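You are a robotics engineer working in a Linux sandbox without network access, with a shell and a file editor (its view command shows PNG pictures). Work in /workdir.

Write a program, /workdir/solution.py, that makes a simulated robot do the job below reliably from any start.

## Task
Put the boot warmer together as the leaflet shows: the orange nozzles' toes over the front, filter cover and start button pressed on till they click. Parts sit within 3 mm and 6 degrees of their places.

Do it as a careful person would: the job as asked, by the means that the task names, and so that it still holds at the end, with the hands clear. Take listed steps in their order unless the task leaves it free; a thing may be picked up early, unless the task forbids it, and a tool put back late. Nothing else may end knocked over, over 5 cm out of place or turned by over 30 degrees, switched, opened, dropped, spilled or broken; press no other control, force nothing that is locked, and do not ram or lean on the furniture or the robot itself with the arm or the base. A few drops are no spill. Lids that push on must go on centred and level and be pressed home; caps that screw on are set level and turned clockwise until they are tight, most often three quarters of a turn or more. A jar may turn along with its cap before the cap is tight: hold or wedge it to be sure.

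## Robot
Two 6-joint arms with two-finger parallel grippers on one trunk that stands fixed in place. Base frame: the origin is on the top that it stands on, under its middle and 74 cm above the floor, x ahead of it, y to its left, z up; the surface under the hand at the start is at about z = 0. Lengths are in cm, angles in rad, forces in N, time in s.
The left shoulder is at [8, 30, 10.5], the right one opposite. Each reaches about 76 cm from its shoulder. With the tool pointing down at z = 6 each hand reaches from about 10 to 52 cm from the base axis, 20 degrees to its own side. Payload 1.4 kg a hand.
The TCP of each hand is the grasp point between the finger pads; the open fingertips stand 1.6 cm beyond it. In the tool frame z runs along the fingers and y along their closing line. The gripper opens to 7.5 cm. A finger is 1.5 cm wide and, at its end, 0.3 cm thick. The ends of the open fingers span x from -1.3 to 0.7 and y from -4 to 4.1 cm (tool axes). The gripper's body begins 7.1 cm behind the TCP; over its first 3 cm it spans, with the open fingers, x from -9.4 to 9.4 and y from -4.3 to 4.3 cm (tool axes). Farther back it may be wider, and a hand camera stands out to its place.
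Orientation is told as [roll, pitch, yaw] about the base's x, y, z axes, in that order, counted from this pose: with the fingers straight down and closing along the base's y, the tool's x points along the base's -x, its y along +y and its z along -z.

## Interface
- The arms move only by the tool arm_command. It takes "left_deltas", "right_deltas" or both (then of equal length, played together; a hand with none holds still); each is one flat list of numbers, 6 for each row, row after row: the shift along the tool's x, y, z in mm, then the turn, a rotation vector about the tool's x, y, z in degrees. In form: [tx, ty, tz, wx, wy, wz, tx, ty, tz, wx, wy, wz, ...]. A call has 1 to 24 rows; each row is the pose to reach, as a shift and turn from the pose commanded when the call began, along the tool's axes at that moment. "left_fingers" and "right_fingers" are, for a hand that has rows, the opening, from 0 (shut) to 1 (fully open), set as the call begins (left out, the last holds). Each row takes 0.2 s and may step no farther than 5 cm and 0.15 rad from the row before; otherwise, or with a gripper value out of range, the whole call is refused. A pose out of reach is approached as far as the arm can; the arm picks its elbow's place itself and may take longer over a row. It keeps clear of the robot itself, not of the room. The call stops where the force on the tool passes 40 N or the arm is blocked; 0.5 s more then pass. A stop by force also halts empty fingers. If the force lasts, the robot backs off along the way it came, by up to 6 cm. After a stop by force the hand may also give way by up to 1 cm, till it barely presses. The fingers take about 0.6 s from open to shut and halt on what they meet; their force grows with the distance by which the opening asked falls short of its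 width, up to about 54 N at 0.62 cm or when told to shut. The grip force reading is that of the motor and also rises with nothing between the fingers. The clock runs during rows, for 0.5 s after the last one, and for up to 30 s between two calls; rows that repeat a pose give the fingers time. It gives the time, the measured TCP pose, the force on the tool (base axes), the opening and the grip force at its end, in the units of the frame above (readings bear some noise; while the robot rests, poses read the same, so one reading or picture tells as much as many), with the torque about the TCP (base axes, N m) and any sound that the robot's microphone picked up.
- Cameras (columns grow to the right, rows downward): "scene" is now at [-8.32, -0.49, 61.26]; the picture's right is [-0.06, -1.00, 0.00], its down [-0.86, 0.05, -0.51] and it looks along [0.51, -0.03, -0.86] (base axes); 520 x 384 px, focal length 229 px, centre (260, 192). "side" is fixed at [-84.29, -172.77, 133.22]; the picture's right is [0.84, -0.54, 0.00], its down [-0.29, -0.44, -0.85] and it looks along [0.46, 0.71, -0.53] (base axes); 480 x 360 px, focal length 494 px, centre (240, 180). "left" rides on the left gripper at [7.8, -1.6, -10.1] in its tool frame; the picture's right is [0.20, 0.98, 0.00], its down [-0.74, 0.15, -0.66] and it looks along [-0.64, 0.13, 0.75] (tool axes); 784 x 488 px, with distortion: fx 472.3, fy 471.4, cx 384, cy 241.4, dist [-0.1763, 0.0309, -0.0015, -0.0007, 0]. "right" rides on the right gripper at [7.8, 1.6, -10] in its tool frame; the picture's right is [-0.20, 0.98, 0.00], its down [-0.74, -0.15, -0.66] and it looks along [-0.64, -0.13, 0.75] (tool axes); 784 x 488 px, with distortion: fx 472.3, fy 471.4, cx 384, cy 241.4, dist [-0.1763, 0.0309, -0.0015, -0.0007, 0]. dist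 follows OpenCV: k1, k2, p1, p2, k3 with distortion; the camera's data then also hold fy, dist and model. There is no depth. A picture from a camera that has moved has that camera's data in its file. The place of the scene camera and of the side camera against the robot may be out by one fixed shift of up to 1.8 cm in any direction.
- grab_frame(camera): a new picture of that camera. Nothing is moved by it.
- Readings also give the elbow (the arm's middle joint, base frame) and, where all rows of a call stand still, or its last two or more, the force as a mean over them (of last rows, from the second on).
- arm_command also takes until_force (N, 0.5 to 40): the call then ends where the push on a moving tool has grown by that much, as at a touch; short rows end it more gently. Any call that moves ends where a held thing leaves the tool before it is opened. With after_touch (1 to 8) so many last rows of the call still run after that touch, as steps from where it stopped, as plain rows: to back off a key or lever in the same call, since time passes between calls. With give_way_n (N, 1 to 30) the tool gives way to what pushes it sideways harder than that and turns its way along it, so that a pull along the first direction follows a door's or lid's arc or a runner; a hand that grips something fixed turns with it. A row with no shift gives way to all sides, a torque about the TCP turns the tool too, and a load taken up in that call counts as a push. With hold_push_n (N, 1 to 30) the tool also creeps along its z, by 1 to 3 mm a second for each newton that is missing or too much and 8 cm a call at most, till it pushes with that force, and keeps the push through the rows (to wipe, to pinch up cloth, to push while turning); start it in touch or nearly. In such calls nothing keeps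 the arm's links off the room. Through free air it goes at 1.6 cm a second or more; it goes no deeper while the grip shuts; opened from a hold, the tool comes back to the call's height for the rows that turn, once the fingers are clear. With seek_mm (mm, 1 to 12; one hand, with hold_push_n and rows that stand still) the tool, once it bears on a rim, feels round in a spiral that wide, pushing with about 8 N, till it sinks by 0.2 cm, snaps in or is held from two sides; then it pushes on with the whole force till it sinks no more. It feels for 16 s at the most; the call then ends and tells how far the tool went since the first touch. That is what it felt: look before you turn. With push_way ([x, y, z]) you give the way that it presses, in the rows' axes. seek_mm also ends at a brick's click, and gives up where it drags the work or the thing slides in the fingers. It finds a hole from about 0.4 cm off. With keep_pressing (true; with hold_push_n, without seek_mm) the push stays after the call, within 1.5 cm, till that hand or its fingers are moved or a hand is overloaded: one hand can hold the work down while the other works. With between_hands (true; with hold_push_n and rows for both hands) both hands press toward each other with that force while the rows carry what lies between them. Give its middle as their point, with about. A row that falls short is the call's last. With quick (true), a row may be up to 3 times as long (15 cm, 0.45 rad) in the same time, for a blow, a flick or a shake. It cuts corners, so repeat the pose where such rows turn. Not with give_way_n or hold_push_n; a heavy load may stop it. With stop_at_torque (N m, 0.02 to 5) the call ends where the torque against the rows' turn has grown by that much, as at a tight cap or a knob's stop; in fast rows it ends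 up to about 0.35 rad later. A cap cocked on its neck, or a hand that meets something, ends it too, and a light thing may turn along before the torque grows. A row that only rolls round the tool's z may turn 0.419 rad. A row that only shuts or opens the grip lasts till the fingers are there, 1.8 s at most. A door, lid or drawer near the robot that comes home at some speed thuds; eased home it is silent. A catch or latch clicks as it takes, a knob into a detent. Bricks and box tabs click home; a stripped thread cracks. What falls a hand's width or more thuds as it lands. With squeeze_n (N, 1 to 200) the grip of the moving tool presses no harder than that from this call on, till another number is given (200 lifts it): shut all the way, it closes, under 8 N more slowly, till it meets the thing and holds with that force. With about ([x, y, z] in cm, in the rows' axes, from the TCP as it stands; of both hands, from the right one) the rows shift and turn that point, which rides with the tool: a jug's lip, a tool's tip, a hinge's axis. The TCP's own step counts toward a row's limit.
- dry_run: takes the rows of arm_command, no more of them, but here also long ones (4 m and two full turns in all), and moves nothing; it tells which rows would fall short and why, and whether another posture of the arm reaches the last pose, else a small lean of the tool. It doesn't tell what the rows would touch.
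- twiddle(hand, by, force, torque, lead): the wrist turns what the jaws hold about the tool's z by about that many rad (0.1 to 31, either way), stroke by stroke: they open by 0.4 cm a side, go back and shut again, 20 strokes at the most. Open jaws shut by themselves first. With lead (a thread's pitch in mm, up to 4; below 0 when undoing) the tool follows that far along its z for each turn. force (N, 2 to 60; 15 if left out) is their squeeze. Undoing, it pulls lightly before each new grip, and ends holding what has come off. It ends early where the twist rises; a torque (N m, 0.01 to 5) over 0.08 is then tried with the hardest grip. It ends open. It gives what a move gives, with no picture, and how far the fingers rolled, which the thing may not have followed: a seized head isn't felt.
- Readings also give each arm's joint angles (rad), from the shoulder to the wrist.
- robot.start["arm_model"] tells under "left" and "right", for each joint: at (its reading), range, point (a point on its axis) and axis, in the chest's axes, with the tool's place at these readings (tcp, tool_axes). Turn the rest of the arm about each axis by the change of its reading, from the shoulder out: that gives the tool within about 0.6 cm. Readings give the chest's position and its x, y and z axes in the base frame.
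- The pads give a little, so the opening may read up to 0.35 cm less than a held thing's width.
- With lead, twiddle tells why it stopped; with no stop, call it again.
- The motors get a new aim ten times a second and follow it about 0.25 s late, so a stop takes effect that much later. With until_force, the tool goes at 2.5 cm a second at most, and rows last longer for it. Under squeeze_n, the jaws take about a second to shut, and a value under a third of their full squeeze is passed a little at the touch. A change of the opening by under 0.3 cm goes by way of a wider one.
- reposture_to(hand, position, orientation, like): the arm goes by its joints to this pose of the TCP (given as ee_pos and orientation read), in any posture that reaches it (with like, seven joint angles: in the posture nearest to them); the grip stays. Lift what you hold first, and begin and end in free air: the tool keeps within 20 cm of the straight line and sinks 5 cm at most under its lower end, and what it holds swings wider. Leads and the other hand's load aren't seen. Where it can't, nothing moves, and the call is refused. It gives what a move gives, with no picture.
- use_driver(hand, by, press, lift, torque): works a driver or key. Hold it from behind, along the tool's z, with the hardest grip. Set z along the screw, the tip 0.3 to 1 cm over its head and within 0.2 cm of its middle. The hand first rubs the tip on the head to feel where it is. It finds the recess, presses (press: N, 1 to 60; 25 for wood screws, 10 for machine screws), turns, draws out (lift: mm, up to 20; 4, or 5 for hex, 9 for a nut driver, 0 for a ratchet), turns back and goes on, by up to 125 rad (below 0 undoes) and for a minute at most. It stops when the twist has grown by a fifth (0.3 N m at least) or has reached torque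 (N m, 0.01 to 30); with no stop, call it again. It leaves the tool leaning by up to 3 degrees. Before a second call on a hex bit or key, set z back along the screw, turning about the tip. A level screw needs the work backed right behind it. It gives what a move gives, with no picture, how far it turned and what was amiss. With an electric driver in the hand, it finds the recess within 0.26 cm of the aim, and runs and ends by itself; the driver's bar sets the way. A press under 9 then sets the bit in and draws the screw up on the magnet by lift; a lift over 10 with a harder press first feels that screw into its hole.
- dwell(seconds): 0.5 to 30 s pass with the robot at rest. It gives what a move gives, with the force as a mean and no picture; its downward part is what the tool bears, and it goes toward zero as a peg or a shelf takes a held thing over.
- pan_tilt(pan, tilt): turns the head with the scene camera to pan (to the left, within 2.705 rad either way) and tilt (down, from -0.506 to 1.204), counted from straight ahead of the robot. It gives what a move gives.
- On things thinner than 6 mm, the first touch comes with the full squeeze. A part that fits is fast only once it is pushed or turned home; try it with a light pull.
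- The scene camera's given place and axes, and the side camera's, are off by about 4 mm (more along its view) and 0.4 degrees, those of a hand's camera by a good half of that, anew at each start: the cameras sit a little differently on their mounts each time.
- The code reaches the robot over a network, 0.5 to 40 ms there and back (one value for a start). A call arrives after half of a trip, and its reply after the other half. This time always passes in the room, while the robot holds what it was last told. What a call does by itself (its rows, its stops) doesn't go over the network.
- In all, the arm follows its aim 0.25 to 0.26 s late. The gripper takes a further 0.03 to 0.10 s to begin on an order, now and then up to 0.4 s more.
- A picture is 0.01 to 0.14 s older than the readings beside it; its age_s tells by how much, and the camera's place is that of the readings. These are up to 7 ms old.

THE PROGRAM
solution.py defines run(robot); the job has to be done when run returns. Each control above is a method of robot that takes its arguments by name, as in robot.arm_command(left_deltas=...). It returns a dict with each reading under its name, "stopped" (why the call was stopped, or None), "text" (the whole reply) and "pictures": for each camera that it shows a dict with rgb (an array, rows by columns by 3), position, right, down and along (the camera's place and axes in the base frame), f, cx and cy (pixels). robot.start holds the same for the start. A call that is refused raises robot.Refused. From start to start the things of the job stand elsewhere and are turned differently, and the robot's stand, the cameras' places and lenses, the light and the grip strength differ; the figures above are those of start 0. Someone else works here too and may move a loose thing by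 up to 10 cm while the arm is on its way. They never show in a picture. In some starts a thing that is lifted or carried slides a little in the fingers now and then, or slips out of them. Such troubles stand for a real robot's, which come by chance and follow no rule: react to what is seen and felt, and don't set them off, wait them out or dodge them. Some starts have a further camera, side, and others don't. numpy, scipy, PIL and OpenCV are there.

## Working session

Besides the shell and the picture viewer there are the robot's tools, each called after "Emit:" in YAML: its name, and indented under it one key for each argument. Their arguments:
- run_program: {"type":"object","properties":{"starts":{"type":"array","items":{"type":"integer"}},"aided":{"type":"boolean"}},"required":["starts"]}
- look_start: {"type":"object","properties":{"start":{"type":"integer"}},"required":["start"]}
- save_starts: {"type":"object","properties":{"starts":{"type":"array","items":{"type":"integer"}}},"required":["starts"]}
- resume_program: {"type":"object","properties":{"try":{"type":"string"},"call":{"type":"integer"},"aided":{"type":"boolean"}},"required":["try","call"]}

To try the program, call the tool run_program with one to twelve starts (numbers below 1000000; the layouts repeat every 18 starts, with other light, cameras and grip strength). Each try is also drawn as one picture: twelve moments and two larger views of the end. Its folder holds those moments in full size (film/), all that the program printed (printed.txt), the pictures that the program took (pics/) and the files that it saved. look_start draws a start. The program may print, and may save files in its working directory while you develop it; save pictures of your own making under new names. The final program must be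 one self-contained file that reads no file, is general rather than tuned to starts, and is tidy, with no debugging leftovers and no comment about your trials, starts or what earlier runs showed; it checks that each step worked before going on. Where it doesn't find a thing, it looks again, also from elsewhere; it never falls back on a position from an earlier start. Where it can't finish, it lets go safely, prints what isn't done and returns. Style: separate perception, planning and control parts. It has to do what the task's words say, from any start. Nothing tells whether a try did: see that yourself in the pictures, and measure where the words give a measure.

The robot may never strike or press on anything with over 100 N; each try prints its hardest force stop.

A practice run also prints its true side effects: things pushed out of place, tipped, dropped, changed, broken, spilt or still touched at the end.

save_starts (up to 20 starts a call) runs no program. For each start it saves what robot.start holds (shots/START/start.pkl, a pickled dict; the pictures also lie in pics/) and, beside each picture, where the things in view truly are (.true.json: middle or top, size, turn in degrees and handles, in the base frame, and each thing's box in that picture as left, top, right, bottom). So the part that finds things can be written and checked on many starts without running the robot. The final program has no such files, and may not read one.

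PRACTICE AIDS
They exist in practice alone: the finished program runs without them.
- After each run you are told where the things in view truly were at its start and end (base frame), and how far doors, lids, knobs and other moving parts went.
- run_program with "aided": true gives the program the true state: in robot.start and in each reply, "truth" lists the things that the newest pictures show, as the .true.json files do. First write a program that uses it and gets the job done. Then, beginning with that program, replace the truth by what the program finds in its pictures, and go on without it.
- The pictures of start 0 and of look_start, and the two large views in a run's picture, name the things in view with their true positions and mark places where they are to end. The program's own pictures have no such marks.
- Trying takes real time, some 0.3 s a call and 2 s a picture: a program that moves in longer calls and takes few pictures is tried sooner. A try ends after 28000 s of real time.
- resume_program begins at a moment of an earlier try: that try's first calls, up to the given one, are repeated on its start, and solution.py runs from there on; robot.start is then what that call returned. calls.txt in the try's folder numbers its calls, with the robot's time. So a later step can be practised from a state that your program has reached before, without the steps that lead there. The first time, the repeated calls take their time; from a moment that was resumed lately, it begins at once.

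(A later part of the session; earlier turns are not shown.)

```bash
cd /workdir && sed -n 480,700p src/30_perception.py
```

```text
    def colour_match(self, kind, placed, screens):
        """How well the colour within the outline suits a kind; None if too little of it is in view."""
        shape = kind.shape
        inner = carry(placed, shape.middle + 0.7 * (shape.skin - shape.middle))
        shown = self.in_view(inner, screens)
        return self.likeness(kind.colour, self.picture.project(inner[shown])).mean() if shown.mean() > 0.25 else None

    def on_table(self, kind, placed, screens):
        """Whether what surrounds a thing at this pose in the room has the table's colour."""
        x, y, _ = carry(placed, kind.shape.middle)
        around = carry(inverse(self.camera.pose()), ring(kind.shape.radius + 1.5, 0, x, y))
        shown = self.in_view(around, screens)
        return shown.sum() < 8 or np.percentile(self.likeness((0, 0, -0.2), self.picture.project(around[shown])), 70) > 0.3

    def guesses(self, kind, rest, xs, ys, count):
        """The likeliest poses of a kind resting in that way on a part of the table."""
        shape, view = kind.shape, inverse(self.camera.pose())
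        step = float(np.clip(shape.radius / 7, 0.5, 1.3))
        spots = box(np.arange(*xs, step), np.arange(*ys, step), [0])
        middles = carry(view, spots + carry(rest, shape.middle))
        around = self.picture.project(middles[:, None] + 0.3 * shape.radius * ring(1, 0, corners=6) @ view[:3, :3].T)
        colour = self.likeness(kind.colour, around).mean(1)
        keep = np.nonzero(self.in_view(middles, self.screens(None)) & (colour > 0.12))[0]
        upright_round = kind.symmetry == 0 and abs(rest[2, 2]) > 0.99
        yaws = np.arange(0, 2 * np.pi / max(kind.symmetry * (rest[2, 2] > 0.99), 1), 1.3 * step / shape.radius)
        yaws = np.zeros(1) if upright_round else yaws
        keep = keep[np.argsort(-colour[keep])[:60000 // len(yaws)]]
        if len(keep) == 0:
            return []
        blur = float(np.clip(np.round(0.4 * step * self.picture.focal[0] / np.median(middles[keep, 2])), 1.2, 8.0))
        poses = pose(position=spots[keep])[:, None] @ turn("z", yaws) @ rest
        scores = np.array([self.template_scores(shape, view @ poses[:, i], blur) for i in range(len(yaws))]).T
        scores += 0.15 * colour[keep, None]
        guesses = []
        while len(guesses) < count and scores.max() > 0:
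            spot, yaw = np.unravel_index(np.argmax(scores), scores.shape)
            guesses.append(poses[spot, yaw])
            near = norm(spots[keep] - spots[keep[spot]]) < max(1.5, 0.25 * shape.radius)
            scores[np.ix_(near, np.cos(yaws - yaws[yaw]) > 0.7)] = 0
        return guesses

    def template_scores(self, shape, poses, blur):
        ways = unit(inverse(poses)[:, :3, 3] - shape.middle)
        sectors = np.round(np.c_[np.arctan2(ways[:, 1], ways[:, 0]), np.arcsin(ways[:, 2])] / (10 * DEG)).astype(int)
        codes = sectors[:, 0] * 100 + sectors[:, 1]
        _, first, which = np.unique(codes, return_index=True, return_inverse=True)
        samples = np.array([shape.template(*sectors[i]) for i in first])[which]
        axes = np.swapaxes(poses[:, :3, :3], 1, 2)
        pixels, normals, _ = self.picture.trace(shape.points[samples] @ axes + poses[:, None, :3, 3], shape.steps[samples] @ axes)
        return self.picture.edginess(pixels, normals, blur).mean(1)

    def detect(self, kind, rests, xs, ys, count):
        """Candidates for a kind on a part of the table, the best first: (merit, pose in the room, match)."""
        found, eye, screens = [], self.camera.pose(), self.screens(None)
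        for rest in rests:
            for guess in self.guesses(kind, rest, xs, ys, count):
                slack = reframe(spreads((0.4, 0.4, 0.12), (0.4, 0.4, 40 / kind.shape.radius)), pose(guess[:3, :3].T))
                match = self.fit(kind.shape, inverse(eye) @ guess, slack, screens)
                colour = self.colour_match(kind, match.pose, screens) if match else None
                if colour is not None and self.on_table(kind, guess, screens):
                    merit = match.support * min(1, 0.45 + colour) * min(1, 0.3 + match.shown)
                    moved = eye @ match.pose @ inverse(guess)
                    level = turn("z", yaw_of(moved)) @ guess
                    level[:2, 3] = (eye @ match.pose)[:2, 3]
                    found.append((merit, level, match))
                    dbg.candidate(kind, level, match, colour, merit)  #dbg
        return sorted(found, key=lambda candidate: -candidate[0])


class World:
    """What is known of the room: the arms, the cameras and the things."""

    TABLE = (-3, 66), (-72, 72)
    GOOD_SUPPORT, FAIR_SUPPORT, POOR_SUPPORT, GOOD_MERIT = 0.72, 0.55, 0.42, 0.66

    def __init__(self, start):
        self.estimator = Filter()
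        self.hands = [Hand(name, start, self.estimator) for name in ("left", "right")]
        self.scene_camera = SceneCamera(self.estimator)
        self.bodies = []

    def other(self, hand):
        return self.hands[1 - self.hands.index(hand)]

    def all_of(self, kind):
        return [body for body in self.bodies if body.kind is kind]

    def missing(self):
        """The kinds of which not all are accounted for."""
        return [kind for kind in KINDS if sum(not body.lost for body in self.all_of(kind)) < kind.count]

    def sight(self, camera, data):
        picture = Picture(data)
        camera.take(picture)
        return Sight(picture, camera, self)

    def match(self, sight, thing, extra=0.0):
        covariance = self.estimator.uncertainty(thing, sight.camera) + extra + self.floor(sight, thing)
        return sight.fit(thing.shape, inverse(sight.camera.pose()) @ thing.pose(), covariance, sight.screens(thing))

    def floor(self, sight, thing):
        """What a picture cannot tell of a thing's pose, however clear its edges."""
        eye = inverse(thing.pose()) @ sight.camera.pose()
        ray = thing.shape.middle - eye[:3, 3]
        floor = spreads(0.01 + 0.15 * norm(ray) / sight.picture.focal[0], 0.1)
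        floor[:3, :3] += np.outer(ray, ray) * (0.012 / thing.shape.radius) ** 2
        return floor

    def fuse(self, sight, thing, match):
        self.estimator.fuse(thing, sight.camera, match, self.floor(sight, thing))

    def refresh(self, sight, subject=None):
        """Refines all that a picture shows, the biggest first; tells whether it shows the subject."""
        eye = sight.camera.pose()[:3, 3]
        bodies = sorted((body for body in self.bodies if body.kind is not LEAFLET),
                        key=lambda body: -body.shape.radius / norm(body.middle() - eye))
        return subject in [body for body in bodies if self.track(sight, body, body is subject)]

    def track(self, sight, body, closely):
        """Refines a body's pose and tells whether it was seen; it may have moved a little, or be lost."""
        match, moved, screens = self.match(sight, body), None, sight.screens(body)
        if match is None:
            return False
        clear_view = match.shown > (0.15 if closely else 0.4)
        for slack, enough in ((body.slack(), 0.9 if closely else 0.75), (9 * body.slack(), 0.7 if closely else 0.6)):
            other = self.match(sight, body, slack) if clear_view and match.support < enough else None
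            if other and other.support > max(match.support + 0.08, 0.65) and other.shown > 0.6 * match.shown:
                colour = sight.colour_match(body.kind, other.pose, screens)
                if colour is None or colour > 0.08 or body.parent is not None:
                    match, moved = other, slack
        dbg.tracked(sight, body, match, moved)  #dbg
        if match.support < (self.GOOD_SUPPORT if body.lost else self.FAIR_SUPPORT):
            body.lost |= clear_view and (closely or match.support < self.POOR_SUPPORT)
            return False
        if body.lost and not clear_view:
            return False
        if moved is not None:
            body.loosen(moved)
        self.fuse(sight, body, match)
        body.lost = False
        return True

    def hear(self, hand, sound):
        """A snap latches the part that is nearest to the hand, and a pop undoes that."""
        parts = self.all_of(BUTTON) + self.all_of(COVER)
        for word in re.findall("snap|click|pop", sound) if parts else []:
            min(parts, key=lambda part: norm(part.middle() - hand.pose()[:3, 3])).latched = word != "pop"

    def see_fingers(self, sight):
        for finger in sight.camera.parent.fingers():
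            match = self.match(sight, finger)
            dbg.tracked(sight, finger, match)  #dbg
            if match and match.support > self.FAIR_SUPPORT:
                self.estimator.fuse(finger, sight.camera, match, spreads(0.06, 0.6))

    def overlaps(self, kind, placed):
        """Whether a thing at this pose would stand in another or in the robot."""
        skin, middle = carry(placed, kind.shape.skin), carry(placed, kind.shape.middle)
        balls = np.vstack([POLE_BALLS[:1]] + [hand.column() for hand in self.hands])
        if (norm(skin[:, None] - balls[:, :3]) < balls[:, 3] - 2).any():
            return True
        inner = (skin + middle) / 2
        return any(body.shape.box_distance(carry(inverse(body.pose()), inner)).min() < 0
                   for body in self.bodies if not body.lost and body.kind is not LEAFLET)

    def discover(self, sight):
        """Looks through a picture for the things that are missing; those once seen may have fallen over."""
        for kinds in ([BASE], [LEAFLET, PAN], KINDS[3:], KINDS[2:]):
            candidates = []
            for kind in filter(kinds.__contains__, self.missing()):
                rests = kind.rests() if any(body.lost for body in self.all_of(kind)) else kind.rests()[:1]
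                candidates += [(kind, *found) for found in sight.detect(kind, rests, *self.TABLE, 4 + 3 * kind.count)]
            for kind, merit, placed, match in sorted(candidates, key=lambda candidate: -candidate[1]):
                if merit > self.GOOD_MERIT and kind in self.missing() and not self.overlaps(kind, placed):
                    self.adopt(sight, kind, placed, match)

    def adopt(self, sight, kind, placed, match):
        lost = [body for body in self.all_of(kind) if body.lost]
        if lost:
            body = min(lost, key=lambda body: norm(body.middle() - placed[:3, 3]))
        else:
            body = Body(kind, self.estimator)
            self.bodies.append(body)
        body.set_down(placed, 3.0, 10)
        self.fuse(sight, body, match)


class SearchMap:
    """Where on the table the missing things are likeliest to be."""

    def __init__(self, world, overview):
        self.spots = box(np.arange(0, 64, 2.5), np.arange(-66, 67, 2.5), [1.5])
        self.chance = np.where(overview.shows(self.spots), 0.1, 1.0)
        for body in world.bodies:
            local = carry(inverse(body.pose()), self.spots)
            if body.lost:
                self.chance += 3 * np.exp(-0.5 * (norm((self.spots - body.middle())[:, :2]) / 9) ** 2)
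            elif body.kind is LEAFLET:
                self.chance[(local[:, 0] > 0) & (np.abs(local[:, 1]) < body.shape.high[1])] = 0

    def best_spot(self):
        spot = self.spots[np.argmax(np.exp(-0.5 * (cdist(self.spots, self.spots) / 7) ** 2) @ self.chance)]
        self.chance[norm(self.spots - spot) < 9] *= 0.2
        return spot

    def rule_out(self, sight):
        self.chance[sight.shows(self.spots) & (norm(self.spots - sight.camera.pose()[:3, 3]) < 50)] *= 0.1
```

```bash
cd /workdir && cat src/40_planning.py
```

```text
# ======================================================================================
# Planning
# ======================================================================================

STANDOFF, LIFT, HOVER = 6.5, 3.5, 2.5


@dataclass
class Grasp:
    """A grip with one anchor and one tilt of the hand."""
    tool: np.ndarray  # the tool's pose in the thing's frame
    width: float
    wide: float       # opening with which to reach round the thing
    cost: float

    @property
    def loose(self):
        """Opening with which to let go of the thing."""
        return min(self.wide, self.width + 1.3)


def grasps_of(kind, tilts, room):
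    """The grasps at these tilts in which the thing stays clear of the gripper's body."""
    grasps = [Grasp(shift(*anchor) @ hand_pose(grip.azimuth, tilt * DEG) @ shift(z=-grip.depth), grip.width,
                    min(FULL_OPENING, grip.width + room),
                    0.25 * norm(np.subtract(anchor, grip.anchors[0])) + 0.8 * ((tilt - 12) * DEG) ** 2
                    + 0.5 * (2.2 - min(room, FULL_OPENING - grip.width)))
              for grip in kind.grips for anchor in grip.anchors for tilt in tilts]
    balls = LINK_BALLS[3]
    return [grasp for grasp in grasps if (kind.shape.distance(carry(grasp.tool, balls[:, :3])) - balls[:, 3]).min() > 0.3]


@dataclass
class Transfer:
    """One move of a part, to its slot or, where it needs another grasp first, to a pose on the table."""
    hand: Hand
    body: Body
    grasp: Grasp
    facing: np.ndarray  # the equivalent of the body's pose to which the grasp applies
    goal: np.ndarray
    slot: Slot
    cost: float

    def pick_pose(self):
        return self.body.pose() @ self.facing @ self.grasp.tool


class Planner:
    """Clearances, free paths, viewpoints and grasps, for the world as it is estimated."""

    LEAST_GAP, LEAST_SLACK = 0.15, 0.07
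    JOINT_REACH = np.array([40.0, 40.0, 35.0, 22.0, 17.0, 10.0])

    def __init__(self, world):
        self.world = world
        self.random = np.random.default_rng(0)
        self.imagined = []

    def seat(self, slot):
        """Pose of a part in its slot; it sits on what is below it, but faces the way that the base does."""
        base = self.world.all_of(BASE)[0].pose()
        if slot.below is None:
            return base @ slot.seat
        below = slot.below.part.pose() if slot.below.part else self.seat(slot.below)
        return below @ turn("z", -yaw_of(inverse(base) @ below)) @ slot.seat

    def misfit(self, body, slot):
        """How far a body is from sitting in a slot: aside, above its seat, and turned or leaning."""
        seats = self.seat(slot) @ (slot.kind.turns() if slot.kind.symmetry else np.eye(4)[None])
        errors = inverse(seats) @ body.pose()
        angle = norm(to_twist(errors)[:, 3:]).min() if slot.kind.symmetry else lean_of(errors[0])
        return norm(errors[0, :2, 3]), errors[0, 2, 3], angle

    def gaps(self, centres, radii, obstacles, cap):
        """Least distance of each row of balls from the obstacles, given as (shape, pose)."""
        least = np.full(len(centres), cap)
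        middles = centres.mean(1)
        reaches = (norm(centres - middles[:, None]) + radii).max(1)
        for shape, placed in obstacles:
            back = inverse(placed)
            rows = np.nonzero(shape.box_distance(carry(back, middles)) - reaches < least)[0]
            if len(rows):
                local = carry(back, centres[rows])
                distance = shape.box_distance(local) - radii
                close = distance < least[rows, None]
                distance[close] = shape.distance(local[close]) - np.broadcast_to(radii, close.shape)[close]
                least[rows] = np.minimum(least[rows], distance.min(1))
        return least

    def clearance(self, hand, q, opening, load=None, ignore=(), cap=4.0):
        """Least distance of the arm and its load (shape, pose in the tool) from all else, for rows of joints."""
        bodies = [body for body in self.world.bodies if body.parent is not hand and body not in ignore]
        obstacles = [(body.shape, body.pose()) for body in bodies] + self.imagined
        tool = hand.links(q)[3]
        centres, radii = hand.balls(q)
        fingers = np.vstack([np.vstack([skin, FINGER_TIP]) + (0, side * opening / 2, 0) for side, skin in FINGER_SKINS.items()])
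        points = fingers if load is None else np.vstack([fingers, carry(load[1], load[0].skin)])
        points = carry(tool, points)
        upper, fore, wrist = np.cumsum([len(balls) for balls in LINK_BALLS[:3]])
        least = np.minimum((centres[..., 2] - radii)[:, upper:].min(1), points[..., 2].min(1))
        shoulder = len(SHOULDER_BALLS)  # it hardly strays, so a gap there counts threefold
        least = np.minimum.reduce([least, 3 * self.gaps(centres[:, :shoulder], radii[:shoulder], obstacles, cap / 3),
                                   self.gaps(centres[:, shoulder:fore], radii[shoulder:fore], obstacles, cap),
                                   self.gaps(centres[:, fore:], radii[fore:], obstacles, cap),
                                   self.gaps(points, 0.0, obstacles, cap)])
        for leaflet in self.world.all_of(LEAFLET):
            wall = leaflet.shape.high[0] - 2
            least = np.minimum(least, wall - carry(inverse(leaflet.pose()), centres)[..., 0].max(1) - 2)
        ends = np.concatenate([centres[:, wrist:], points[:, ::5]], 1)
        end_radii = np.r_[radii[wrist:], np.zeros(ends.shape[1] - len(radii[wrist:]))]
        own = norm(ends[:, :, None] - centres[:, None, :upper]) - end_radii[:, None] - radii[:upper]
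        other = self.world.other(hand)
        foreign = np.vstack([POLE_BALLS, other.column(), np.column_stack(other.balls(other.q)),
                             np.r_[carry(other.pose(), np.array([-1.5, 0, -3.0])), 5.5]])
        return np.minimum.reduce([least, own.min((1, 2)), self.ball_gap(ends, end_radii, hand.column()),
                                  self.ball_gap(centres, radii, foreign) - 1.0, self.ball_gap(ends, end_radii, foreign) - 0.3])

    @staticmethod
    def ball_gap(centres, radii, balls):
        distance = cdist(centres.reshape(-1, 3), balls[:, :3]) - balls[:, 3]
        return (distance.min(1).reshape(centres.shape[:2]) - radii).min(1)

    def clearance_now(self, hand, q, cap=4.0):
        """Clearance with the present opening and load."""
        load = (hand.held.shape, hand.held.local) if hand.held else None
        return self.clearance(hand, q, hand.opening, load, cap=cap)

    def segment(self, start, end, step=1.2):
        count = int(np.ceil(norm((end - start) * self.JOINT_REACH) / step)) + 1
        return np.linspace(start, end, max(count, 2))

    def path(self, hand, goal):
        """Corners of a free path in joint space, or None; near its ends it may be as tight as they are."""
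        ends = np.array([hand.q, goal])
        room = self.clearance_now(hand, ends)
        if room[1] < 0:
            return None

        def passes(q, margin):
            away = norm((q[:, None] - ends) * self.JOINT_REACH)
            needed = np.minimum(margin, (room - 0.15 - 0.1 * np.abs(room) + 0.08 * away).min(1))
            return self.clearance_now(hand, q, margin + 0.1) >= needed

        for margin, tries in ((3.5, 120), (2.2, 300), (1.2, 900)):
            corners = self.connect(hand, ends, lambda q: passes(q, margin), tries)
            if corners is not None:
                return self.shorten(corners, lambda q: passes(q, margin))
        return None

    def connect(self, hand, ends, passes, tries):
        """Grows a random tree from either end until the two meet."""
        trees = [([end], [None]) for end in ends]

        def grow(tree, target):
            nodes, parents = tree
            nearest = int(np.argmin(norm((np.array(nodes) - target) * self.JOINT_REACH)))
            steps = self.segment(nodes[nearest], target)[1:]
            reached = 0
            for chunk in np.split(steps, [4, 20]):
                free = passes(chunk) if len(chunk) else np.ones(0, bool)
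                reached += int(np.cumprod(free).sum())
                if not free.all():
                    break
            for index in sorted({reached // 2, reached} - {0}):
                nodes.append(steps[index - 1])
                parents.append(nearest)
            return reached == len(steps)

        def branch(tree):
            nodes, parents = tree
            chain = [len(nodes) - 1]
            while parents[chain[-1]] is not None:
                chain.append(parents[chain[-1]])
            return [nodes[index] for index in chain]

        for number in range(tries):
            if grow(trees[number % 2], trees[1 - number % 2][0][-1]):
                return branch(trees[0])[::-1] + branch(trees[1])[1:]
            nodes = trees[number % 2][0]
            grow(trees[number % 2], self.sample(hand, nodes[self.random.integers(len(nodes))]))
        return None

    def sample(self, hand, near):
        """Random joint angles, mostly with the tool raised from where it is at the given ones."""
        kinematics = hand.kinematics
        rise = self.random.normal((0, 0, 7), (3, 3, 4))
        q = kinematics.joints(shift(*rise) @ kinematics.tool(near) @ from_twist(np.r_[0, 0, 0, self.random.normal(0, 0.12, 3)]))
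        if self.random.random() < 0.4 or np.isnan(q).any():
            q = near + self.random.normal((0, -0.25, 0, -0.1, 0, 0), 0.35)
        low = np.maximum(kinematics.low + self.LEAST_SLACK, [-np.inf, -0.8, 0.6, -np.inf, -np.inf, -np.inf])
        return np.clip(q, low, kinematics.high - self.LEAST_SLACK)

    def shorten(self, corners, passes):
        corners = list(corners)
        for number in range(24):
            if len(corners) == 2:
                break
            first, last = (0, len(corners) - 2) if number == 0 else np.sort(self.random.choice(len(corners) - 1, 2, replace=False))
            a, b = self.random.random(2) * (number % 2)
            start = corners[first] + a * (corners[first + 1] - corners[first])
            end = corners[last + 1] + b * (corners[last] - corners[last + 1])
            if passes(self.segment(start, end)).all():
                corners[first + 1:last + 1] = [start, end] if number % 2 else []
        return corners

    def posture_cost(self, hand, tools):
        """Joint readings for tool poses and their awkwardness, which is infinite out of reach."""
        q = hand.joints(tools)
        slack = np.minimum(hand.kinematics.slack(q), hand.kinematics.slack(q + hand.bend(q, hand.errors)) + 0.03)
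        cost = 12 * np.maximum(0.25 - slack, 0) ** 2 + 0.5 * (q[..., 4] - np.pi / 2) ** 2 + 0.1 * q[..., 5] ** 2
        cost += 1.5 * np.maximum(1.1 - q[..., 2], 0) ** 2
        return q, np.where((slack > self.LEAST_SLACK) & (q[..., 1] > -0.9), cost, np.inf)

    def views(self, hand, target, distance):
        """Ways for the hand's camera to see a point past the fingers: joints, cost, side, tilt and eye."""
        ahead = np.arctan2(*(target - hand.kinematics.origin)[1::-1])
        sides, tilts, ranges = box(np.arange(-90, 91, 15) * DEG, np.arange(-20, 61, 10) * DEG, (1.0, 1.25, 1.6)).T
        rays = np.outer(distance * ranges, unit(np.array([0.0, -0.2, 1.0])))
        tools = shift(*target) @ hand_pose(ahead + sides, tilts) @ pose(position=-carry(hand.camera.local, rays))
        q, cost = self.posture_cost(hand, tools)
        return q, cost + ranges, sides, tilts, (tools @ hand.camera.local)[:, :3, 3]

    def in_sight(self, hand, eye, points, subject):
        """The share of the points that neither the other arm nor a thing, but for the subject, hides."""
        other = self.world.other(hand)
        balls = np.vstack([POLE_BALLS, other.column(), np.column_stack(other.balls(other.q))])
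        rays = points - eye
        along = np.clip((balls[:, :3] - eye) @ rays.T / (rays * rays).sum(1), 0, 1)
        shown = (norm(eye + along[..., None] * rays - balls[:, None, :3]) > balls[:, 3:]).all(0)
        for thing in other.fingers() + [body for body in self.world.bodies if body is not subject]:
            back = inverse(thing.pose())
            shown &= ~thing.shape.hides(carry(back, eye), carry(back, points))
        return shown.mean()

    def best_view(self, hand, q, cost, eyes, points, subject, margin):
        """The cheapest of the views that is free and shows the points, or None."""
        best, least = None, np.inf
        for index in np.argsort(cost)[:np.isfinite(cost).sum()]:
            if cost[index] >= least:
                break
            shown = self.in_sight(hand, eyes[index], points, subject)
            total = cost[index] + 4 * (1 - shown)
            if shown > 0.3 and total < least and self.clearance_now(hand, q[index, None], margin + 1)[0] > margin:
                best, least = q[index], total
        return best

    def viewpoint(self, hand, target, distance, subject=None, side=0.0, tilt=25 * DEG, margin=4.0):
        """Joints at which the hand's camera sees a point; side and tilt are wishes."""
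        q, cost, sides, tilts, eyes = self.views(hand, target, distance)
        cost += (sides - side) ** 2 + (tilts - tilt) ** 2
        return self.best_view(hand, q, cost, eyes, target + ring(1.5, 0, corners=6), subject, margin)

    def cross_view(self, hand, body):
        """Joints at which the hand's camera sees a body across the line of sight of the other hand's."""
        target = body.pose()[:3, 3]
        q, cost, _, tilts, eyes = self.views(hand, target, 26)
        sight = unit((target - self.world.other(hand).camera.pose()[:3, 3])[:2])
        cost = 0.4 * cost + 3 * (unit((target - eyes)[:, :2]) @ sight) ** 2 + (tilts - 30 * DEG) ** 2
        return self.best_view(hand, q, cost, eyes, carry(body.pose(), body.shape.skin), body, 4.0)

    def station_costs(self, hand, body, grasps, poses, rise, placing):
        """Cost of taking a body from each pose (or of leaving it there) with each grasp."""
        costs = np.full((len(grasps), len(poses)), np.inf)
        for number, grasp in enumerate(grasps):
            tools = poses @ grasp.tool
            level = np.nonzero((np.abs(tools[:, 2, 1]) < 0.2) & (tools[:, 2, 2] < 0.05))[0]
            empty = [tools[level] @ shift(z=-back) for back in (0, STANDOFF / 2, STANDOFF)]
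            laden = [shift(z=height) @ tools[level] for height in (1.2, rise / 2 + 0.6, rise)]
            q, cost = self.posture_cost(hand, np.array(empty + laden))
            cost = cost.max(0, initial=0)
            usable = np.isfinite(cost)
            if not usable.any():
                continue
            opening = (grasp.loose if placing else grasp.wide) + 0.4
            gaps = self.clearance(hand, q[:, usable].reshape(-1, 6), opening, None, [body], 2.5).reshape(6, -1)
            tight = 2.5 * np.maximum(1.3 - gaps[1:].min(0), 0) ** 2 + 0.3 * (2.5 - gaps[2]) ** 2
            costs[number, level[usable]] = np.where(gaps.min(0) > self.LEAST_GAP, cost[usable] + tight, np.inf)
        return costs

    def slot_costs(self, body, grasps, slot):
        """Poses in which a body fills a slot, and the costs by hand, grasp and pose."""
        poses, rise = self.seat(slot) @ shift(z=slot.drop) @ slot.kind.turns(), slot.depth + slot.hurdle + HOVER
        return poses, np.array([self.station_costs(hand, body, grasps, poses, rise, True) for hand in self.world.hands])

    def pick_costs(self, body, grasps, placed):
        poses = placed @ body.kind.equivalents()
        return np.array([self.station_costs(hand, body, grasps, poses, LIFT, False) for hand in self.world.hands])

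    def hardest_slot(self, slots, bodies):
        """The slot that would be hardest to reach once the others are filled."""
        def cost(slot):
            self.imagined = [(other.kind.shape, self.seat(other)) for other in slots if other is not slot]
            grasps = grasps_of(slot.kind, range(0, 61, 15), 2.2)
            costs = self.slot_costs(next(body for body in bodies if body.kind is slot.kind), grasps, slot)[1].min(2)
            self.imagined = []
            return np.minimum(costs.min(1), 20).sum()
        return max(slots, key=cost) if len(slots) > 1 else slots[0]

    def transfer(self, bodies, slot, aversion):
        """The best next move toward filling a slot with one of the bodies; None if there is none."""
        options = self.direct_moves(bodies, slot, aversion, 2.2)
        if min(option.cost for option in options) > 2:
            options += self.direct_moves(bodies, slot, aversion, 1.1)
        for room in (2.2, 1.1):
            if min(option.cost for option in options) > 6:
                options += [self.detour(body, slot, aversion, room) for body in bodies]
        best = min(options, key=lambda option: option.cost)
        return best if np.isfinite(best.cost) else None

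    def direct_moves(self, bodies, slot, aversion, room):
        grasps = grasps_of(slot.kind, range(-30, 71, 10), room)
        goals, place = self.slot_costs(bodies[0], grasps, slot)
        return [self.best_move(body, grasps, place, goals, slot, aversion) for body in bodies]

    def make_room(self, body, aversion):
        """A move that takes the nearest loose part away from a body that is hemmed in, or None."""
        def gap(other):
            return self.gaps(carry(body.pose(), body.shape.skin)[None], 0.0, [(other.shape, other.pose())], 9.0)[0]
        loose = [other for other in self.world.bodies if other.kind.grips and other.parent is None and other is not body]
        for other in sorted(loose, key=gap):
            if gap(other) < 7:
                move = self.detour(other, None, aversion, 1.4)
                if np.isfinite(move.cost):
                    return move
        return None

    def best_move(self, body, grasps, onward, goals, slot, aversion):
        """The cheapest pick, given the onward costs by hand, grasp and goal."""
        pick = self.pick_costs(body, grasps, body.pose())
        extra = [[grasp.cost + aversion(hand, body, grasp) for grasp in grasps] for hand in self.world.hands]
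        total = pick.min(2) + onward.min(2) + extra
        h, g = np.unravel_index(np.argmin(total), total.shape)
        return Transfer(self.world.hands[h], body, grasps[g], body.kind.equivalents()[np.argmin(pick[h, g])],
                        goals[np.argmin(onward[h, g])], slot, total[h, g])

    def free_spots(self, body):
        """Places on the table with room round them, a few within easy reach of either arm and of both."""
        spots = box(np.arange(10, 50, 1.5), np.arange(-48, 49, 1.5), [1.0])
        obstacles = [(other.shape, other.pose()) for other in self.world.bodies if other is not body]
        room = self.gaps(spots[:, None], 0.0, obstacles, 10.0)
        balls = np.vstack([POLE_BALLS[:1]] + [hand.column() for hand in self.world.hands])
        room = np.minimum(room, self.ball_gap(spots[:, None], 0.0, balls) - 6)
        room[room < 4.5] = -np.inf
        left, right = (np.abs(norm(spots - hand.kinematics.origin) - 32) for hand in self.world.hands)
        chosen = []
        for stretch in (np.maximum(left, right), left, right) * 2:
            best = np.argmax(room - 0.3 * stretch)
            if np.isfinite(room[best]):
                chosen.append(spots[best] * [1, 1, 0])
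                room[norm(spots - chosen[-1]) < 9] = -np.inf
        return chosen

    def stops(self, body):
        """Poses in which a body can be set down; one that has fallen over may be laid down again."""
        kind = body.kind
        rests = kind.rests() if lean_of(body.pose()) > 1.0 and body.parent is None else kind.rests()[:1]
        stops = [shift(*spot) @ yaw @ rest for spot in self.free_spots(body) for rest in rests
                 for yaw in turn("z", np.arange(0, 360, 360 if kind.symmetry == 0 and rest is rests[0] else 30) * DEG)]
        obstacles = [(other.shape, other.pose()) for other in self.world.bodies if other is not body]
        return [stop for stop in stops if self.gaps(carry(stop, kind.shape.skin)[None], 0.0, obstacles, 3.0)[0] > 1.5]

    def detour(self, body, slot, aversion, room):
        """The first move of the cheapest way to the slot (if any) that sets the body down for a new grasp."""
        kind = body.kind
        grasps = grasps_of(kind, range(-90, 91, 15), room)
        own = np.array([grasp.cost for grasp in grasps])
        stops = self.stops(body)
        if not stops:
            return Transfer(None, body, None, None, None, None, np.inf)
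        goals = (np.array(stops)[:, None] @ kind.turns()).reshape(-1, 4, 4)
        costs = np.array([self.station_costs(hand, body, grasps, goals, LIFT, False) for hand in self.world.hands])
        at_stop = costs.reshape(2, len(grasps), len(stops), -1).min(3)
        to_go = direct = self.slot_costs(body, grasps, slot)[1].min(2) if slot else np.zeros((2, len(grasps)))
        for _ in range(2):
            from_stop = 3 + (at_stop + (to_go + own)[..., None]).min((0, 1))
            to_go = np.minimum(direct, (at_stop + from_stop).min(2))
        return self.best_move(body, grasps, costs + np.repeat(from_stop, len(kind.turns())), goals, None, aversion)

    def onward(self, transfer, slots):
        """The best goal for a held part as it now sits in the fingers: one of the slots, else the table."""
        hand, body = transfer.hand, transfer.body
        grasp = replace(transfer.grasp, tool=inverse(body.local))
        options = [(slot, self.seat(slot) @ body.kind.turns()) for slot in slots if slot.kind is body.kind]
        for rest in body.kind.rests():
            options += [(None, shift(*spot) @ turn("z", np.arange(0, 360, 15) * DEG) @ rest) for spot in self.free_spots(body)]
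        moves = []
        for slot, goals in options:
            rise = slot.depth + slot.hurdle + HOVER if slot else LIFT
            costs = self.station_costs(hand, body, [grasp], shift(z=0.7) @ goals, rise, True)[0]
            cost = costs.min() + (0 if slot else 6 + 4 * lean_of(goals[0]))
            moves.append(replace(transfer, grasp=grasp, goal=goals[np.argmin(costs)], slot=slot, cost=cost))
        best = min(moves, key=lambda move: move.cost, default=None)
        return best if best and np.isfinite(best.cost) else None

    def press_pose(self, body, aversion):
        """The hand, and its pose in a part's frame, that presses the middle of its top with shut fingers."""
        azimuths, tilts, _ = box(np.arange(0, 360, 15) * DEG, np.arange(10, 61, 10) * DEG, [0]).T
        tools = shift(z=body.shape.high[2]) @ hand_pose(azimuths, tilts) @ shift(*-FINGER_TIP[1])
        options = []
        for hand in self.world.hands:
            q, cost = self.posture_cost(hand, np.array([shift(z=height) @ body.pose() @ tools for height in (0, LIFT)]))
            for index in np.nonzero(np.isfinite(cost.max(0)))[0]:
                gap = self.clearance(hand, q[:, index], 0.0, None, [body], 2.0).min()
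                reach = norm(hand.kinematics.tool(q[0, index])[:2, 3] - hand.kinematics.origin[:2])
                total = cost[:, index].max() + tilts[index] ** 2 + (2 - gap) ** 2 + reach / 50 + aversion(hand, body, None)
                options += [(total, hand, tools[index])] if gap > self.LEAST_GAP else []
        return min(options, key=lambda option: option[0])[1:] if options else None

    def way_out(self, hand):
        """A pose that the tool reaches on a straight line out of a tight spot, or None."""
        here, best, most = hand.pose(), None, -np.inf
        for up, back in ((4, 0), (0, 5), (3, 3), (2, 0)):
            end = shift(z=up) @ here @ shift(z=-back)
            q = hand.joints(between(here, end, np.linspace(0.15, 1, 6)))
            if hand.kinematics.slack(q).min() > 0 and (room := self.clearance_now(hand, q, 1.5).sum()) > most:
                best, most = end, room
        return best
```

```bash
cd /workdir && cat src/50_control.py src/60_job.py
```

```text
# ======================================================================================
# Control
# ======================================================================================

class Setback(Exception):
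    """Something did not go as planned; the job looks again and goes on from what it finds."""


class Impasse(Exception):
    """The job cannot go on."""


class Arm:
    """Moves one hand to true poses and keeps its estimate up to date."""

    ROWS_PER_CALL, LONGEST_ROW, WIDEST_ROW = 24, 3.5, 0.12
    STIFFNESS = np.array([80.0, 80.0, 80.0, 10.0, 10.0, 10.0])  # of the joints, in N m per rad
    PARKED = np.array([-0.45, -0.6, 1.8, 0.5, np.pi / 2, 0.0])
    SQUEEZE = 40

    def __init__(self, robot, hand, planner):
        self.robot, self.hand, self.planner, self.name = robot, hand, planner, hand.name
        self.aim = hand.read_pose

    def run(self, aims, opening=None):
        """Runs rows given as poses of the kind that the motors read."""
        options = {"squeeze_n": self.SQUEEZE} if opening == 0 else {}
        if opening is not None:
            options[self.name + "_fingers"] = float(np.clip(opening / FULL_OPENING, 0, 1))
        for first in range(0, len(aims), self.ROWS_PER_CALL):
            chunk = np.array(aims[first:first + self.ROWS_PER_CALL])
            rows = to_twist(inverse(self.aim) @ chunk) * np.repeat([10, 1 / DEG], 3)
            reply = self.robot.arm_command(**{self.name + "_deltas": rows.ravel().tolist()}, **options)
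            narrowed = self.hand.opening - reply[self.name + "_opening"]
            self.hand.update(self.hand.pose_in(reply))
            self.hand.opening = reply[self.name + "_opening"]
            self.planner.world.hear(self.hand, str(reply.get("heard")))
            self.aim = self.hand.read_pose if reply["stopped"] else chunk[-1]
            dbg.moved(self, reply, len(chunk), options)  #dbg
            if reply["stopped"]:
                raise Setback(f"the {self.name} arm was {reply['stopped']}")
            if self.hand.held and opening is None and narrowed > 0.8:
                raise Setback(f"the {self.hand.held.kind.name} has slipped in the fingers")

    def rows_to(self, aim, step):
        change = to_twist(inverse(self.aim) @ aim)
        count = int(max(norm(change[:3]) / step, norm(change[3:]) / (0.05 * step))) + 1
        return list(between(self.aim, aim, np.arange(1, count + 1) / count))

    def joints_for(self, goal):
        q = self.hand.joints(goal)
        if self.hand.kinematics.slack(q) < -0.02:
            raise Setback(f"the {self.name} arm cannot reach that far")
        return q

    def glide(self, goal, step=1.2):
        """Moves the tool straight to a true pose, allowing for how the arm trails its aim now."""
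        rows = self.rows_to(self.hand.kinematics.tool(self.joints_for(goal)) @ inverse(self.hand.read_pose) @ self.aim, step)
        self.run(rows + rows[-1:])

    def settle(self, goal, tolerance, point=np.zeros(3), tries=3):
        """Repeats a move until the joints' friction has left a point of the tool within the tolerance."""
        for _ in range(tries):
            now = self.hand.pose()
            distance = norm((carry(goal, point) - carry(now, point)) * [1, 1, 0.5])
            if distance < tolerance and norm(to_twist(inverse(now) @ goal)[3:]) < 0.8 * DEG + tolerance / 10:
                break
            self.glide(goal)

    def travel(self, goal, opening=None):
        """Follows a free path to joint angles, the slower the tighter it is."""
        self.hand.opening = opening or self.hand.opening
        corners = self.planner.path(self.hand, goal)
        if corners is None:
            raise Setback(f"the {self.name} arm finds no free path")
        q = np.vstack([self.planner.segment(*pair, step=0.25) for pair in zip(corners, corners[1:])])
        tools = self.hand.kinematics.tool(q)
        steps = np.repeat(np.clip(self.planner.clearance_now(self.hand, q[::6]), 0.8, self.LONGEST_ROW), 6)[1:len(q)]
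        changes = to_twist(inverse(tools[:-1]) @ tools[1:])
        progress = np.cumsum(np.maximum(norm(changes[:, :3]), norm(changes[:, 3:]) * self.LONGEST_ROW / self.WIDEST_ROW) / steps)
        marks = np.linspace(0, progress[-1], int(progress[-1]) + 2)[1:]
        rows = list(tools[1:][np.minimum(np.searchsorted(progress, marks), len(progress) - 1)])
        self.run(self.rows_to(rows[0], 2.4) + rows[1:] + rows[-1:], opening)

    def rise(self):
        """First move, before anything is known: up and back from the table."""
        start, origin = self.hand.read_pose, self.hand.kinematics.origin
        outward = unit((start[:3, 3] - origin) * [1, 1, 0])
        self.run(self.rows_to(shift(z=2.5) @ start, 1.5))
        high = shift(*origin[:2], 26) @ shift(*33 * outward) @ hand_pose(np.arctan2(*outward[1::-1]), 40 * DEG)
        self.run(self.rows_to(high, 2.0))

    def back_off(self):
        """Leaves a tight spot on a straight line."""
        if self.planner.clearance_now(self.hand, self.hand.q[None])[0] < 1.0:
            goal = self.planner.way_out(self.hand)
            if goal is not None:
                self.relax()
                self.glide(goal, 0.8)

    def park(self):
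        if norm(self.hand.q - self.PARKED) > 0.15:
            self.back_off()
            self.travel(self.PARKED)

    def grip(self, opening):
        self.run([self.aim] * 3, opening)

    def relax(self):
        """Takes the aim back to where the tool is, if it pushes on something."""
        if norm(self.aim[:3, 3] - self.hand.read_pose[:3, 3]) > 1.0:
            self.run(self.rows_to(self.hand.read_pose, 1.0))

    def push(self, force, point):
        """Sets the soft joints to press a point of the tool straight down with that force."""
        kinematics = self.hand.kinematics
        heights = carry(kinematics.tool(self.hand.q + 1e-4 * np.eye(7, 6)), point[None])[:, 0, 2]
        levers = (heights[:6] - heights[6]) / 1e-4 / 100
        rows = self.rows_to(kinematics.tool(self.hand.q - force * levers / self.STIFFNESS), 0.6)
        self.run(rows + rows[-1:])


class Job:
    """Puts the parts together, one move a round; each round begins with a check of the whole scene."""

    MOST_ROUNDS, MOST_VIEWS, MOST_TRIES = 70, 16, 6

    def __init__(self, robot):
        self.robot = robot
        self.world = World(robot.start)
        self.planner = Planner(self.world)
        self.arms = {hand: Arm(robot, hand, self.planner) for hand in self.world.hands}
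        self.steps = leaflet_steps()
        self.slots = [slot for step in self.steps for slot in step]
        self.transfer = None   # the move of the part that a hand holds
        self.attempts = []     # hand, body and grasp (None for a press) of what was tried and has not worked
        self.calibrated, self.sought = False, None
        dbg.start(self)  #dbg

    @property
    def base(self):
        return self.world.all_of(BASE)[0]

    def aversion(self, hand, body, grasp):
        """Extra cost of what resembles a failed attempt."""
        failed = [tried for by, what, tried in self.attempts if by is hand and what is body and (tried is None) == (grasp is None)]
        return sum(0.7 + (grasp is not None and np.allclose(tried.tool, grasp.tool, atol=0.25)) for tried in failed)

    # Looking

    def look(self, camera, subject=None):
        """Takes a picture and refines what it shows; also tells whether that includes the subject."""
        reply = self.robot.grab_frame(camera=camera.name)
        dbg.frame(reply)  #dbg
        sight = self.world.sight(camera, reply["pictures"][camera.name])
        seen = self.world.refresh(sight, subject)
        dbg.looked(self, sight)  #dbg
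        return sight, seen

    def visit(self, target, distance, subject=None):
        """Looks at a point with the nearer free hand that can; returns its sight, or None."""
        hands = [hand for hand in self.world.hands if not hand.held]
        for hand in sorted(hands, key=lambda hand: norm(target - hand.kinematics.origin)):
            if not self.world.other(hand).held:
                self.arms[self.world.other(hand)].park()
            q = self.planner.viewpoint(hand, target, distance, subject, margin=6.0)
            if q is not None:
                self.arms[hand].travel(q, FULL_OPENING)
                return self.look(hand.camera, subject)[0]
        return None

    def search(self, overview):
        """Looks from elsewhere for what is missing: where it last was, then wherever it may be hidden."""
        chances = SearchMap(self.world, overview)
        doubted = [body for body in self.world.bodies if body.lost and body.parent not in self.world.hands]
        for _ in range(self.MOST_VIEWS):
            if not self.world.missing():
                break
            doubted = [body for body in doubted if body.lost]
            subject = doubted.pop() if doubted else None
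            sight = self.visit(subject.middle() if subject else chances.best_spot(), 34, subject)
            if sight is not None:
                self.world.discover(sight)
                chances.rule_out(sight)
                dbg.found(self)  #dbg

    def calibrate(self, arm):
        """Learns an arm's errors from a few views of the base."""
        for distance, side, tilt in ((34, 0, 30), (26, 45, 20), (26, -45, 40)):
            q = self.planner.viewpoint(arm.hand, self.base.middle(), distance, self.base, side * DEG, tilt * DEG, 5.0)
            if q is not None:
                arm.travel(q)
                self.world.see_fingers(self.look(arm.hand.camera)[0])
        arm.park()

    def sits(self, body, slot, above=0.0):
        aside, height, angle = self.planner.misfit(body, slot)
        dbg.log(f"  misfit {body.kind.name} {aside:.2f} {height:.2f} {angle / DEG:.1f}") if above or aside > 0.2 or abs(height) > 0.3 or angle > 2 * DEG else None  #dbg
        return aside < 0.45 and height < 0.5 + above and angle < 4 * DEG

    def check_slots(self):
        """Empties the slots whose parts, also on a closer look, do not sit in them."""
        for slot in self.slots:
            if slot.part and slot.part.parent is self.base and not self.sits(slot.part, slot):
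                slot.part.loosen(slot.part.slack())
                self.visit(slot.part.middle(), 22, slot.part)
            if slot.part and not (slot.part.parent is self.base and self.sits(slot.part, slot)
                                  and (slot.below is None or slot.below.part)):
                print(f"The {slot.kind.name} is not in its place.")
                slot.part = None

    def check_grip(self):
        """Finds out whether the part that was being carried is still in the fingers."""
        arm, body = self.arms[self.transfer.hand], self.transfer.body
        arm.grip(0)
        if arm.hand.opening < 1.0:
            print(f"The {body.kind.name} has fallen.")
            body.set_down(shift(*body.middle()[:2]) @ body.kind.rests()[0], 3.0, 30)
            body.lost = True
            arm.hand.held = self.transfer = None

    def review(self):
        """Gets the empty hands out of the way and brings all that is known up to date."""
        if self.transfer:
            self.check_grip()
        for arm in self.arms.values():
            arm.back_off() if arm.hand.held else arm.park()
        sight, _ = self.look(self.world.scene_camera)
        self.world.discover(sight)
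        dbg.found(self)  #dbg
        if self.world.missing() and self.world.missing() != self.sought:
            self.search(sight)
        self.sought = self.world.missing()
        if BASE in self.sought:
            self.sought = None
            raise Setback("the base is not to be seen")
        if not self.calibrated:
            for arm in self.arms.values():
                self.calibrate(arm)
            self.calibrated = True
            self.review()
        self.check_slots()
        for arm in self.arms.values():
            if not arm.hand.held:
                arm.park()

    # Handling

    def pick(self, transfer):
        """Takes hold of a part and lifts it."""
        arm, hand, body, grasp = self.arms[transfer.hand], transfer.hand, transfer.body, transfer.grasp
        planned = transfer.pick_pose()
        arm.travel(arm.joints_for(planned @ shift(z=-STANDOFF)), grasp.wide)
        for back in (2.5, 0.0):
            body.loosen(0.05 * body.slack())
            if not self.look(hand.camera, body)[1] and body.lost:
                raise Setback(f"the {body.kind.name} is not where it was")
            if norm(to_twist(inverse(planned) @ transfer.pick_pose()) * np.repeat([1, 8], 3)) > 2.0:
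                raise Setback(f"the {body.kind.name} has moved")
            arm.glide(transfer.pick_pose() @ shift(z=-back))
        arm.settle(transfer.pick_pose(), 0.13)
        slip = to_twist(inverse(hand.pose()) @ transfer.pick_pose()) * [1, 0, 1, 0, 1, 0]
        arm.grip(0)
        if not -0.5 < hand.opening - grasp.width < 0.3:
            arm.grip(grasp.wide)
            body.loosen(body.slack())
            raise Setback(f"the fingers did not close on the {body.kind.name} as they should")
        local = from_twist(slip) @ inverse(grasp.tool)
        body.attach(hand, local, reframe(spreads((0.3, 0.1, 0.3), (1.5, 3, 1.5)), inverse(local)))
        hand.held, self.transfer = body, transfer
        arm.glide(shift(z=LIFT) @ hand.pose())

    def let_go(self, transfer):
        self.arms[transfer.hand].grip(transfer.grasp.loose)
        transfer.hand.held = self.transfer = None

    def withdraw(self, transfer):
        """Draws the open fingers back from a part and looks at it."""
        transfer.body.loosen(0.05 * transfer.body.slack())
        self.arms[transfer.hand].glide(transfer.hand.pose() @ shift(z=-STANDOFF))
        return self.look(transfer.hand.camera, transfer.body)[1]

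    def set_down(self, transfer):
        """Puts the held part on the table."""
        arm, hand, body = self.arms[transfer.hand], transfer.hand, transfer.body
        arm.travel(arm.joints_for(shift(z=LIFT) @ transfer.goal @ inverse(body.local)))
        self.look(hand.camera, body)
        for height in (1.0, 0.3, -0.15):
            arm.glide(shift(z=height) @ transfer.goal @ inverse(body.local), 0.6)
        self.let_go(transfer)
        body.set_down(transfer.goal, 0.4, 3)
        self.withdraw(transfer)

    def watch(self, transfer, cameras):
        """Measures how the held part stands to the base."""
        transfer.body.loosen(0.1 * transfer.body.slack())
        self.base.loosen(self.base.sliding(0.05, 0.2))
        for camera in cameras:
            self.look(camera, transfer.body if camera is transfer.hand.camera else None)
        if transfer.body.lost or self.base.lost:
            raise Setback(f"the {(transfer.body if transfer.body.lost else self.base).kind.name} is not where it should be")

    def second_camera(self, transfer):
        """Brings the free hand to where it sees the held part from the side; else the head's camera has to do."""
        hand = self.world.other(transfer.hand)
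        q = self.planner.cross_view(hand, transfer.body)
        if q is None:
            return self.world.scene_camera
        self.arms[hand].travel(q, FULL_OPENING)
        return hand.camera

    def insert(self, transfer):
        """Lines the held part up with its slot and lowers it; where it catches, lifts it and tries again."""
        arm, hand, body, slot = self.arms[transfer.hand], transfer.hand, transfer.body, transfer.slot
        facing = turn("z", yaw_of(inverse(self.planner.seat(slot)) @ transfer.goal))

        def tool_at(height):
            return shift(z=height) @ self.planner.seat(slot) @ facing @ inverse(body.local)

        def sinks_to(height):
            for _ in range(2):
                arm.glide(tool_at(height), 0.35)
                if self.planner.misfit(body, slot)[1] < height + 0.4:
                    return True
            return False

        hover, cameras = slot.depth + slot.hurdle + HOVER, [hand.camera]
        arm.travel(arm.joints_for(tool_at(hover)))
        for attempt in range(self.MOST_TRIES):
            if len(cameras) == 1 and (slot.clicks or attempt):
                cameras.append(self.second_camera(transfer))
            self.watch(transfer, cameras)
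            self.check_room(transfer, tool_at(hover if attempt == 0 else slot.depth + 1), tool_at(slot.drop + 0.6))
            if attempt == 0:
                arm.settle(tool_at(hover - 1), 0.5, tries=2)
            arm.glide(tool_at(slot.depth + 0.5))
            self.watch(transfer, cameras)
            arm.settle(tool_at(slot.depth + 0.4), 0.15, body.local[:3, 3])
            if sinks_to(slot.depth - 0.75):
                if slot.depth - 0.75 > slot.drop:
                    sinks_to(slot.drop - 0.1)
                self.watch(transfer, cameras)
                if self.sits(body, slot, slot.drop + 0.3):
                    return
            arm.relax()
            arm.settle(shift(z=slot.depth + 1 - self.planner.misfit(body, slot)[1]) @ hand.pose(), 0.25, tries=2)
        raise Setback(f"the {body.kind.name} does not go in")

    def check_room(self, transfer, start, end):
        """Makes sure that the hand is where it was meant to be and has a free way between two poses."""
        hand = transfer.hand
        q = np.array([self.arms[hand].joints_for(tool) for tool in between(start, end, np.linspace(0, 1, 4))])
        if norm(start[:3, 3] - hand.pose()[:3, 3]) > 3.0 or self.planner.clearance(hand, q, hand.opening).min() < -0.1:
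            raise Setback(f"the {transfer.body.kind.name} or its place has shifted")

    def put_in(self, transfer):
        """Puts the held part into its slot and checks that it stays there."""
        body, slot = transfer.body, transfer.slot
        self.insert(transfer)
        self.let_go(transfer)
        seat = self.planner.seat(slot)
        seat = seat @ turn("z", yaw_of(inverse(seat) @ body.pose()))
        body.attach(self.base, inverse(self.base.pose()) @ seat, spreads(0.08, 0.8))
        slot.part = body
        self.base.loosen(self.base.sliding(0.2, 0.7))
        self.withdraw(transfer)
        if body.lost or not self.sits(body, slot):
            raise Setback(f"the {body.kind.name} has not stayed in its place")

    def press(self, slot):
        """Presses a part home with the shut fingers, harder and harder until it clicks."""
        body = slot.part
        plan = self.planner.press_pose(body, self.aversion)
        if plan is None or sum(what is body and grasp is None for _, what, grasp in self.attempts) % 3 == 2:
            self.attempts.append((None, body, None))
            slot.part = None
            raise Setback(f"the {body.kind.name} has to be set on again")
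        hand, tool = plan
        arm = self.arms[hand]
        self.attempts.append((hand, body, None))
        arm.travel(arm.joints_for(shift(z=LIFT) @ body.pose() @ tool), FULL_OPENING)
        before = body.middle()
        if not self.look(hand.camera, body)[1] and body.lost or norm(body.middle() - before) > 1.5:
            raise Setback(f"the {body.kind.name} is not where it was")
        arm.grip(0)
        arm.glide(shift(z=0.8) @ body.pose() @ tool)
        arm.settle(shift(z=0.6) @ body.pose() @ tool, 0.2, FINGER_TIP[1])
        arm.glide(shift(z=-0.3) @ body.pose() @ tool, 0.35)
        for force in range(8, 33, 6):
            if not body.latched:
                arm.push(force, FINGER_TIP[1])
        arm.relax()
        arm.glide(shift(z=LIFT) @ hand.pose())
        self.base.loosen(self.base.sliding(0.2, 0.7))
        if not body.latched:
            raise Setback(f"the {body.kind.name} has not clicked")

    # Deciding

    def open_slots(self):
        """What is left of the first step that is not done."""
        return next(filter(None, ([slot for slot in step if not slot.done] for step in self.steps)), [])

    def choose(self, slots):
        """The next move toward filling the slots; what lies astray on the base is taken first."""
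        seated = [slot.part for slot in self.slots]
        loose = [body for body in self.world.bodies if body.kind.grips and body not in seated and not body.lost]
        strays = [body for body in loose if body.parent is self.base]
        if strays:
            loose = [max(strays, key=lambda body: body.middle()[2])]
        slots = [slot for slot in slots if any(body.kind is slot.kind for body in loose)]
        if slots:
            slot = self.planner.hardest_slot(slots, loose)
            loose = [body for body in loose if body.kind is slot.kind]
            transfer = self.planner.transfer(loose, slot, self.aversion)
        elif strays:
            transfer = self.planner.detour(loose[0], None, self.aversion, 1.4)
        else:
            raise Impasse("a part is not to be found")
        if transfer is None or not np.isfinite(transfer.cost):
            transfer = next(filter(None, (self.planner.make_room(body, self.aversion) for body in loose)), None)
        if transfer is None:
            raise Impasse(f"there is no way to take the {loose[0].kind.name} to its place")
        return transfer

    def advance(self, slots):
        """Makes one move toward finishing the slots."""
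        unlatched = [slot for slot in slots if slot.part]
        if self.transfer:
            hand, body = self.transfer.hand, self.transfer.body
            hopeful = not body.lost and self.aversion(hand, body, self.transfer.grasp) < 2
            transfer = self.planner.onward(self.transfer, [slot for slot in slots if hopeful and not slot.part])
            if transfer is None:
                raise Impasse(f"there is no place for the {body.kind.name}")
        elif unlatched:
            return self.press(unlatched[0])
        else:
            transfer = self.choose(slots)
        dbg.transfer(transfer)  #dbg
        self.attempts.append((transfer.hand, transfer.body, transfer.grasp))
        if not self.transfer:
            self.pick(transfer)
        self.transfer = transfer
        self.put_in(transfer) if transfer.slot else self.set_down(transfer)
        self.attempts.pop()

    def assemble(self):
        for arm in self.arms.values():
            arm.rise()
        self.go_on()

    def go_on(self):
        for _ in range(self.MOST_ROUNDS):
            dbg.checkpoint(self)  #dbg
            try:
                self.review()
                if not self.open_slots() and not self.transfer:
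                    return
                self.advance(self.open_slots())
            except (Setback, self.robot.Refused) as setback:
                print(f"Setback: {setback}.")
                dbg.log("SETBACK", setback)  #dbg
        raise Impasse("there were too many setbacks")

    def finish(self):
        """Sets down what is still held, takes the hands away and tells what is not done."""
        for _ in range(3):
            try:
                if self.transfer and (transfer := self.planner.onward(self.transfer, [])):
                    self.set_down(transfer)
                for arm in self.arms.values():
                    if not arm.hand.held:
                        arm.park()
                break
            except (Setback, self.robot.Refused) as setback:
                print(f"Setback: {setback}.")
        left = [slot.kind.name for slot in self.slots if not slot.done]
        print("Not done: " + ", ".join(left) + "." if left else "The boot warmer is put together.")


def run(robot):
    if dbg.experiment(robot, globals()): return  #dbg
    job = Job(robot)
    try:
        job.assemble()
    except (Impasse, Setback, robot.Refused) as reason:
        print(f"Cannot go on: {reason}.")
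    finally:
        job.finish()
```

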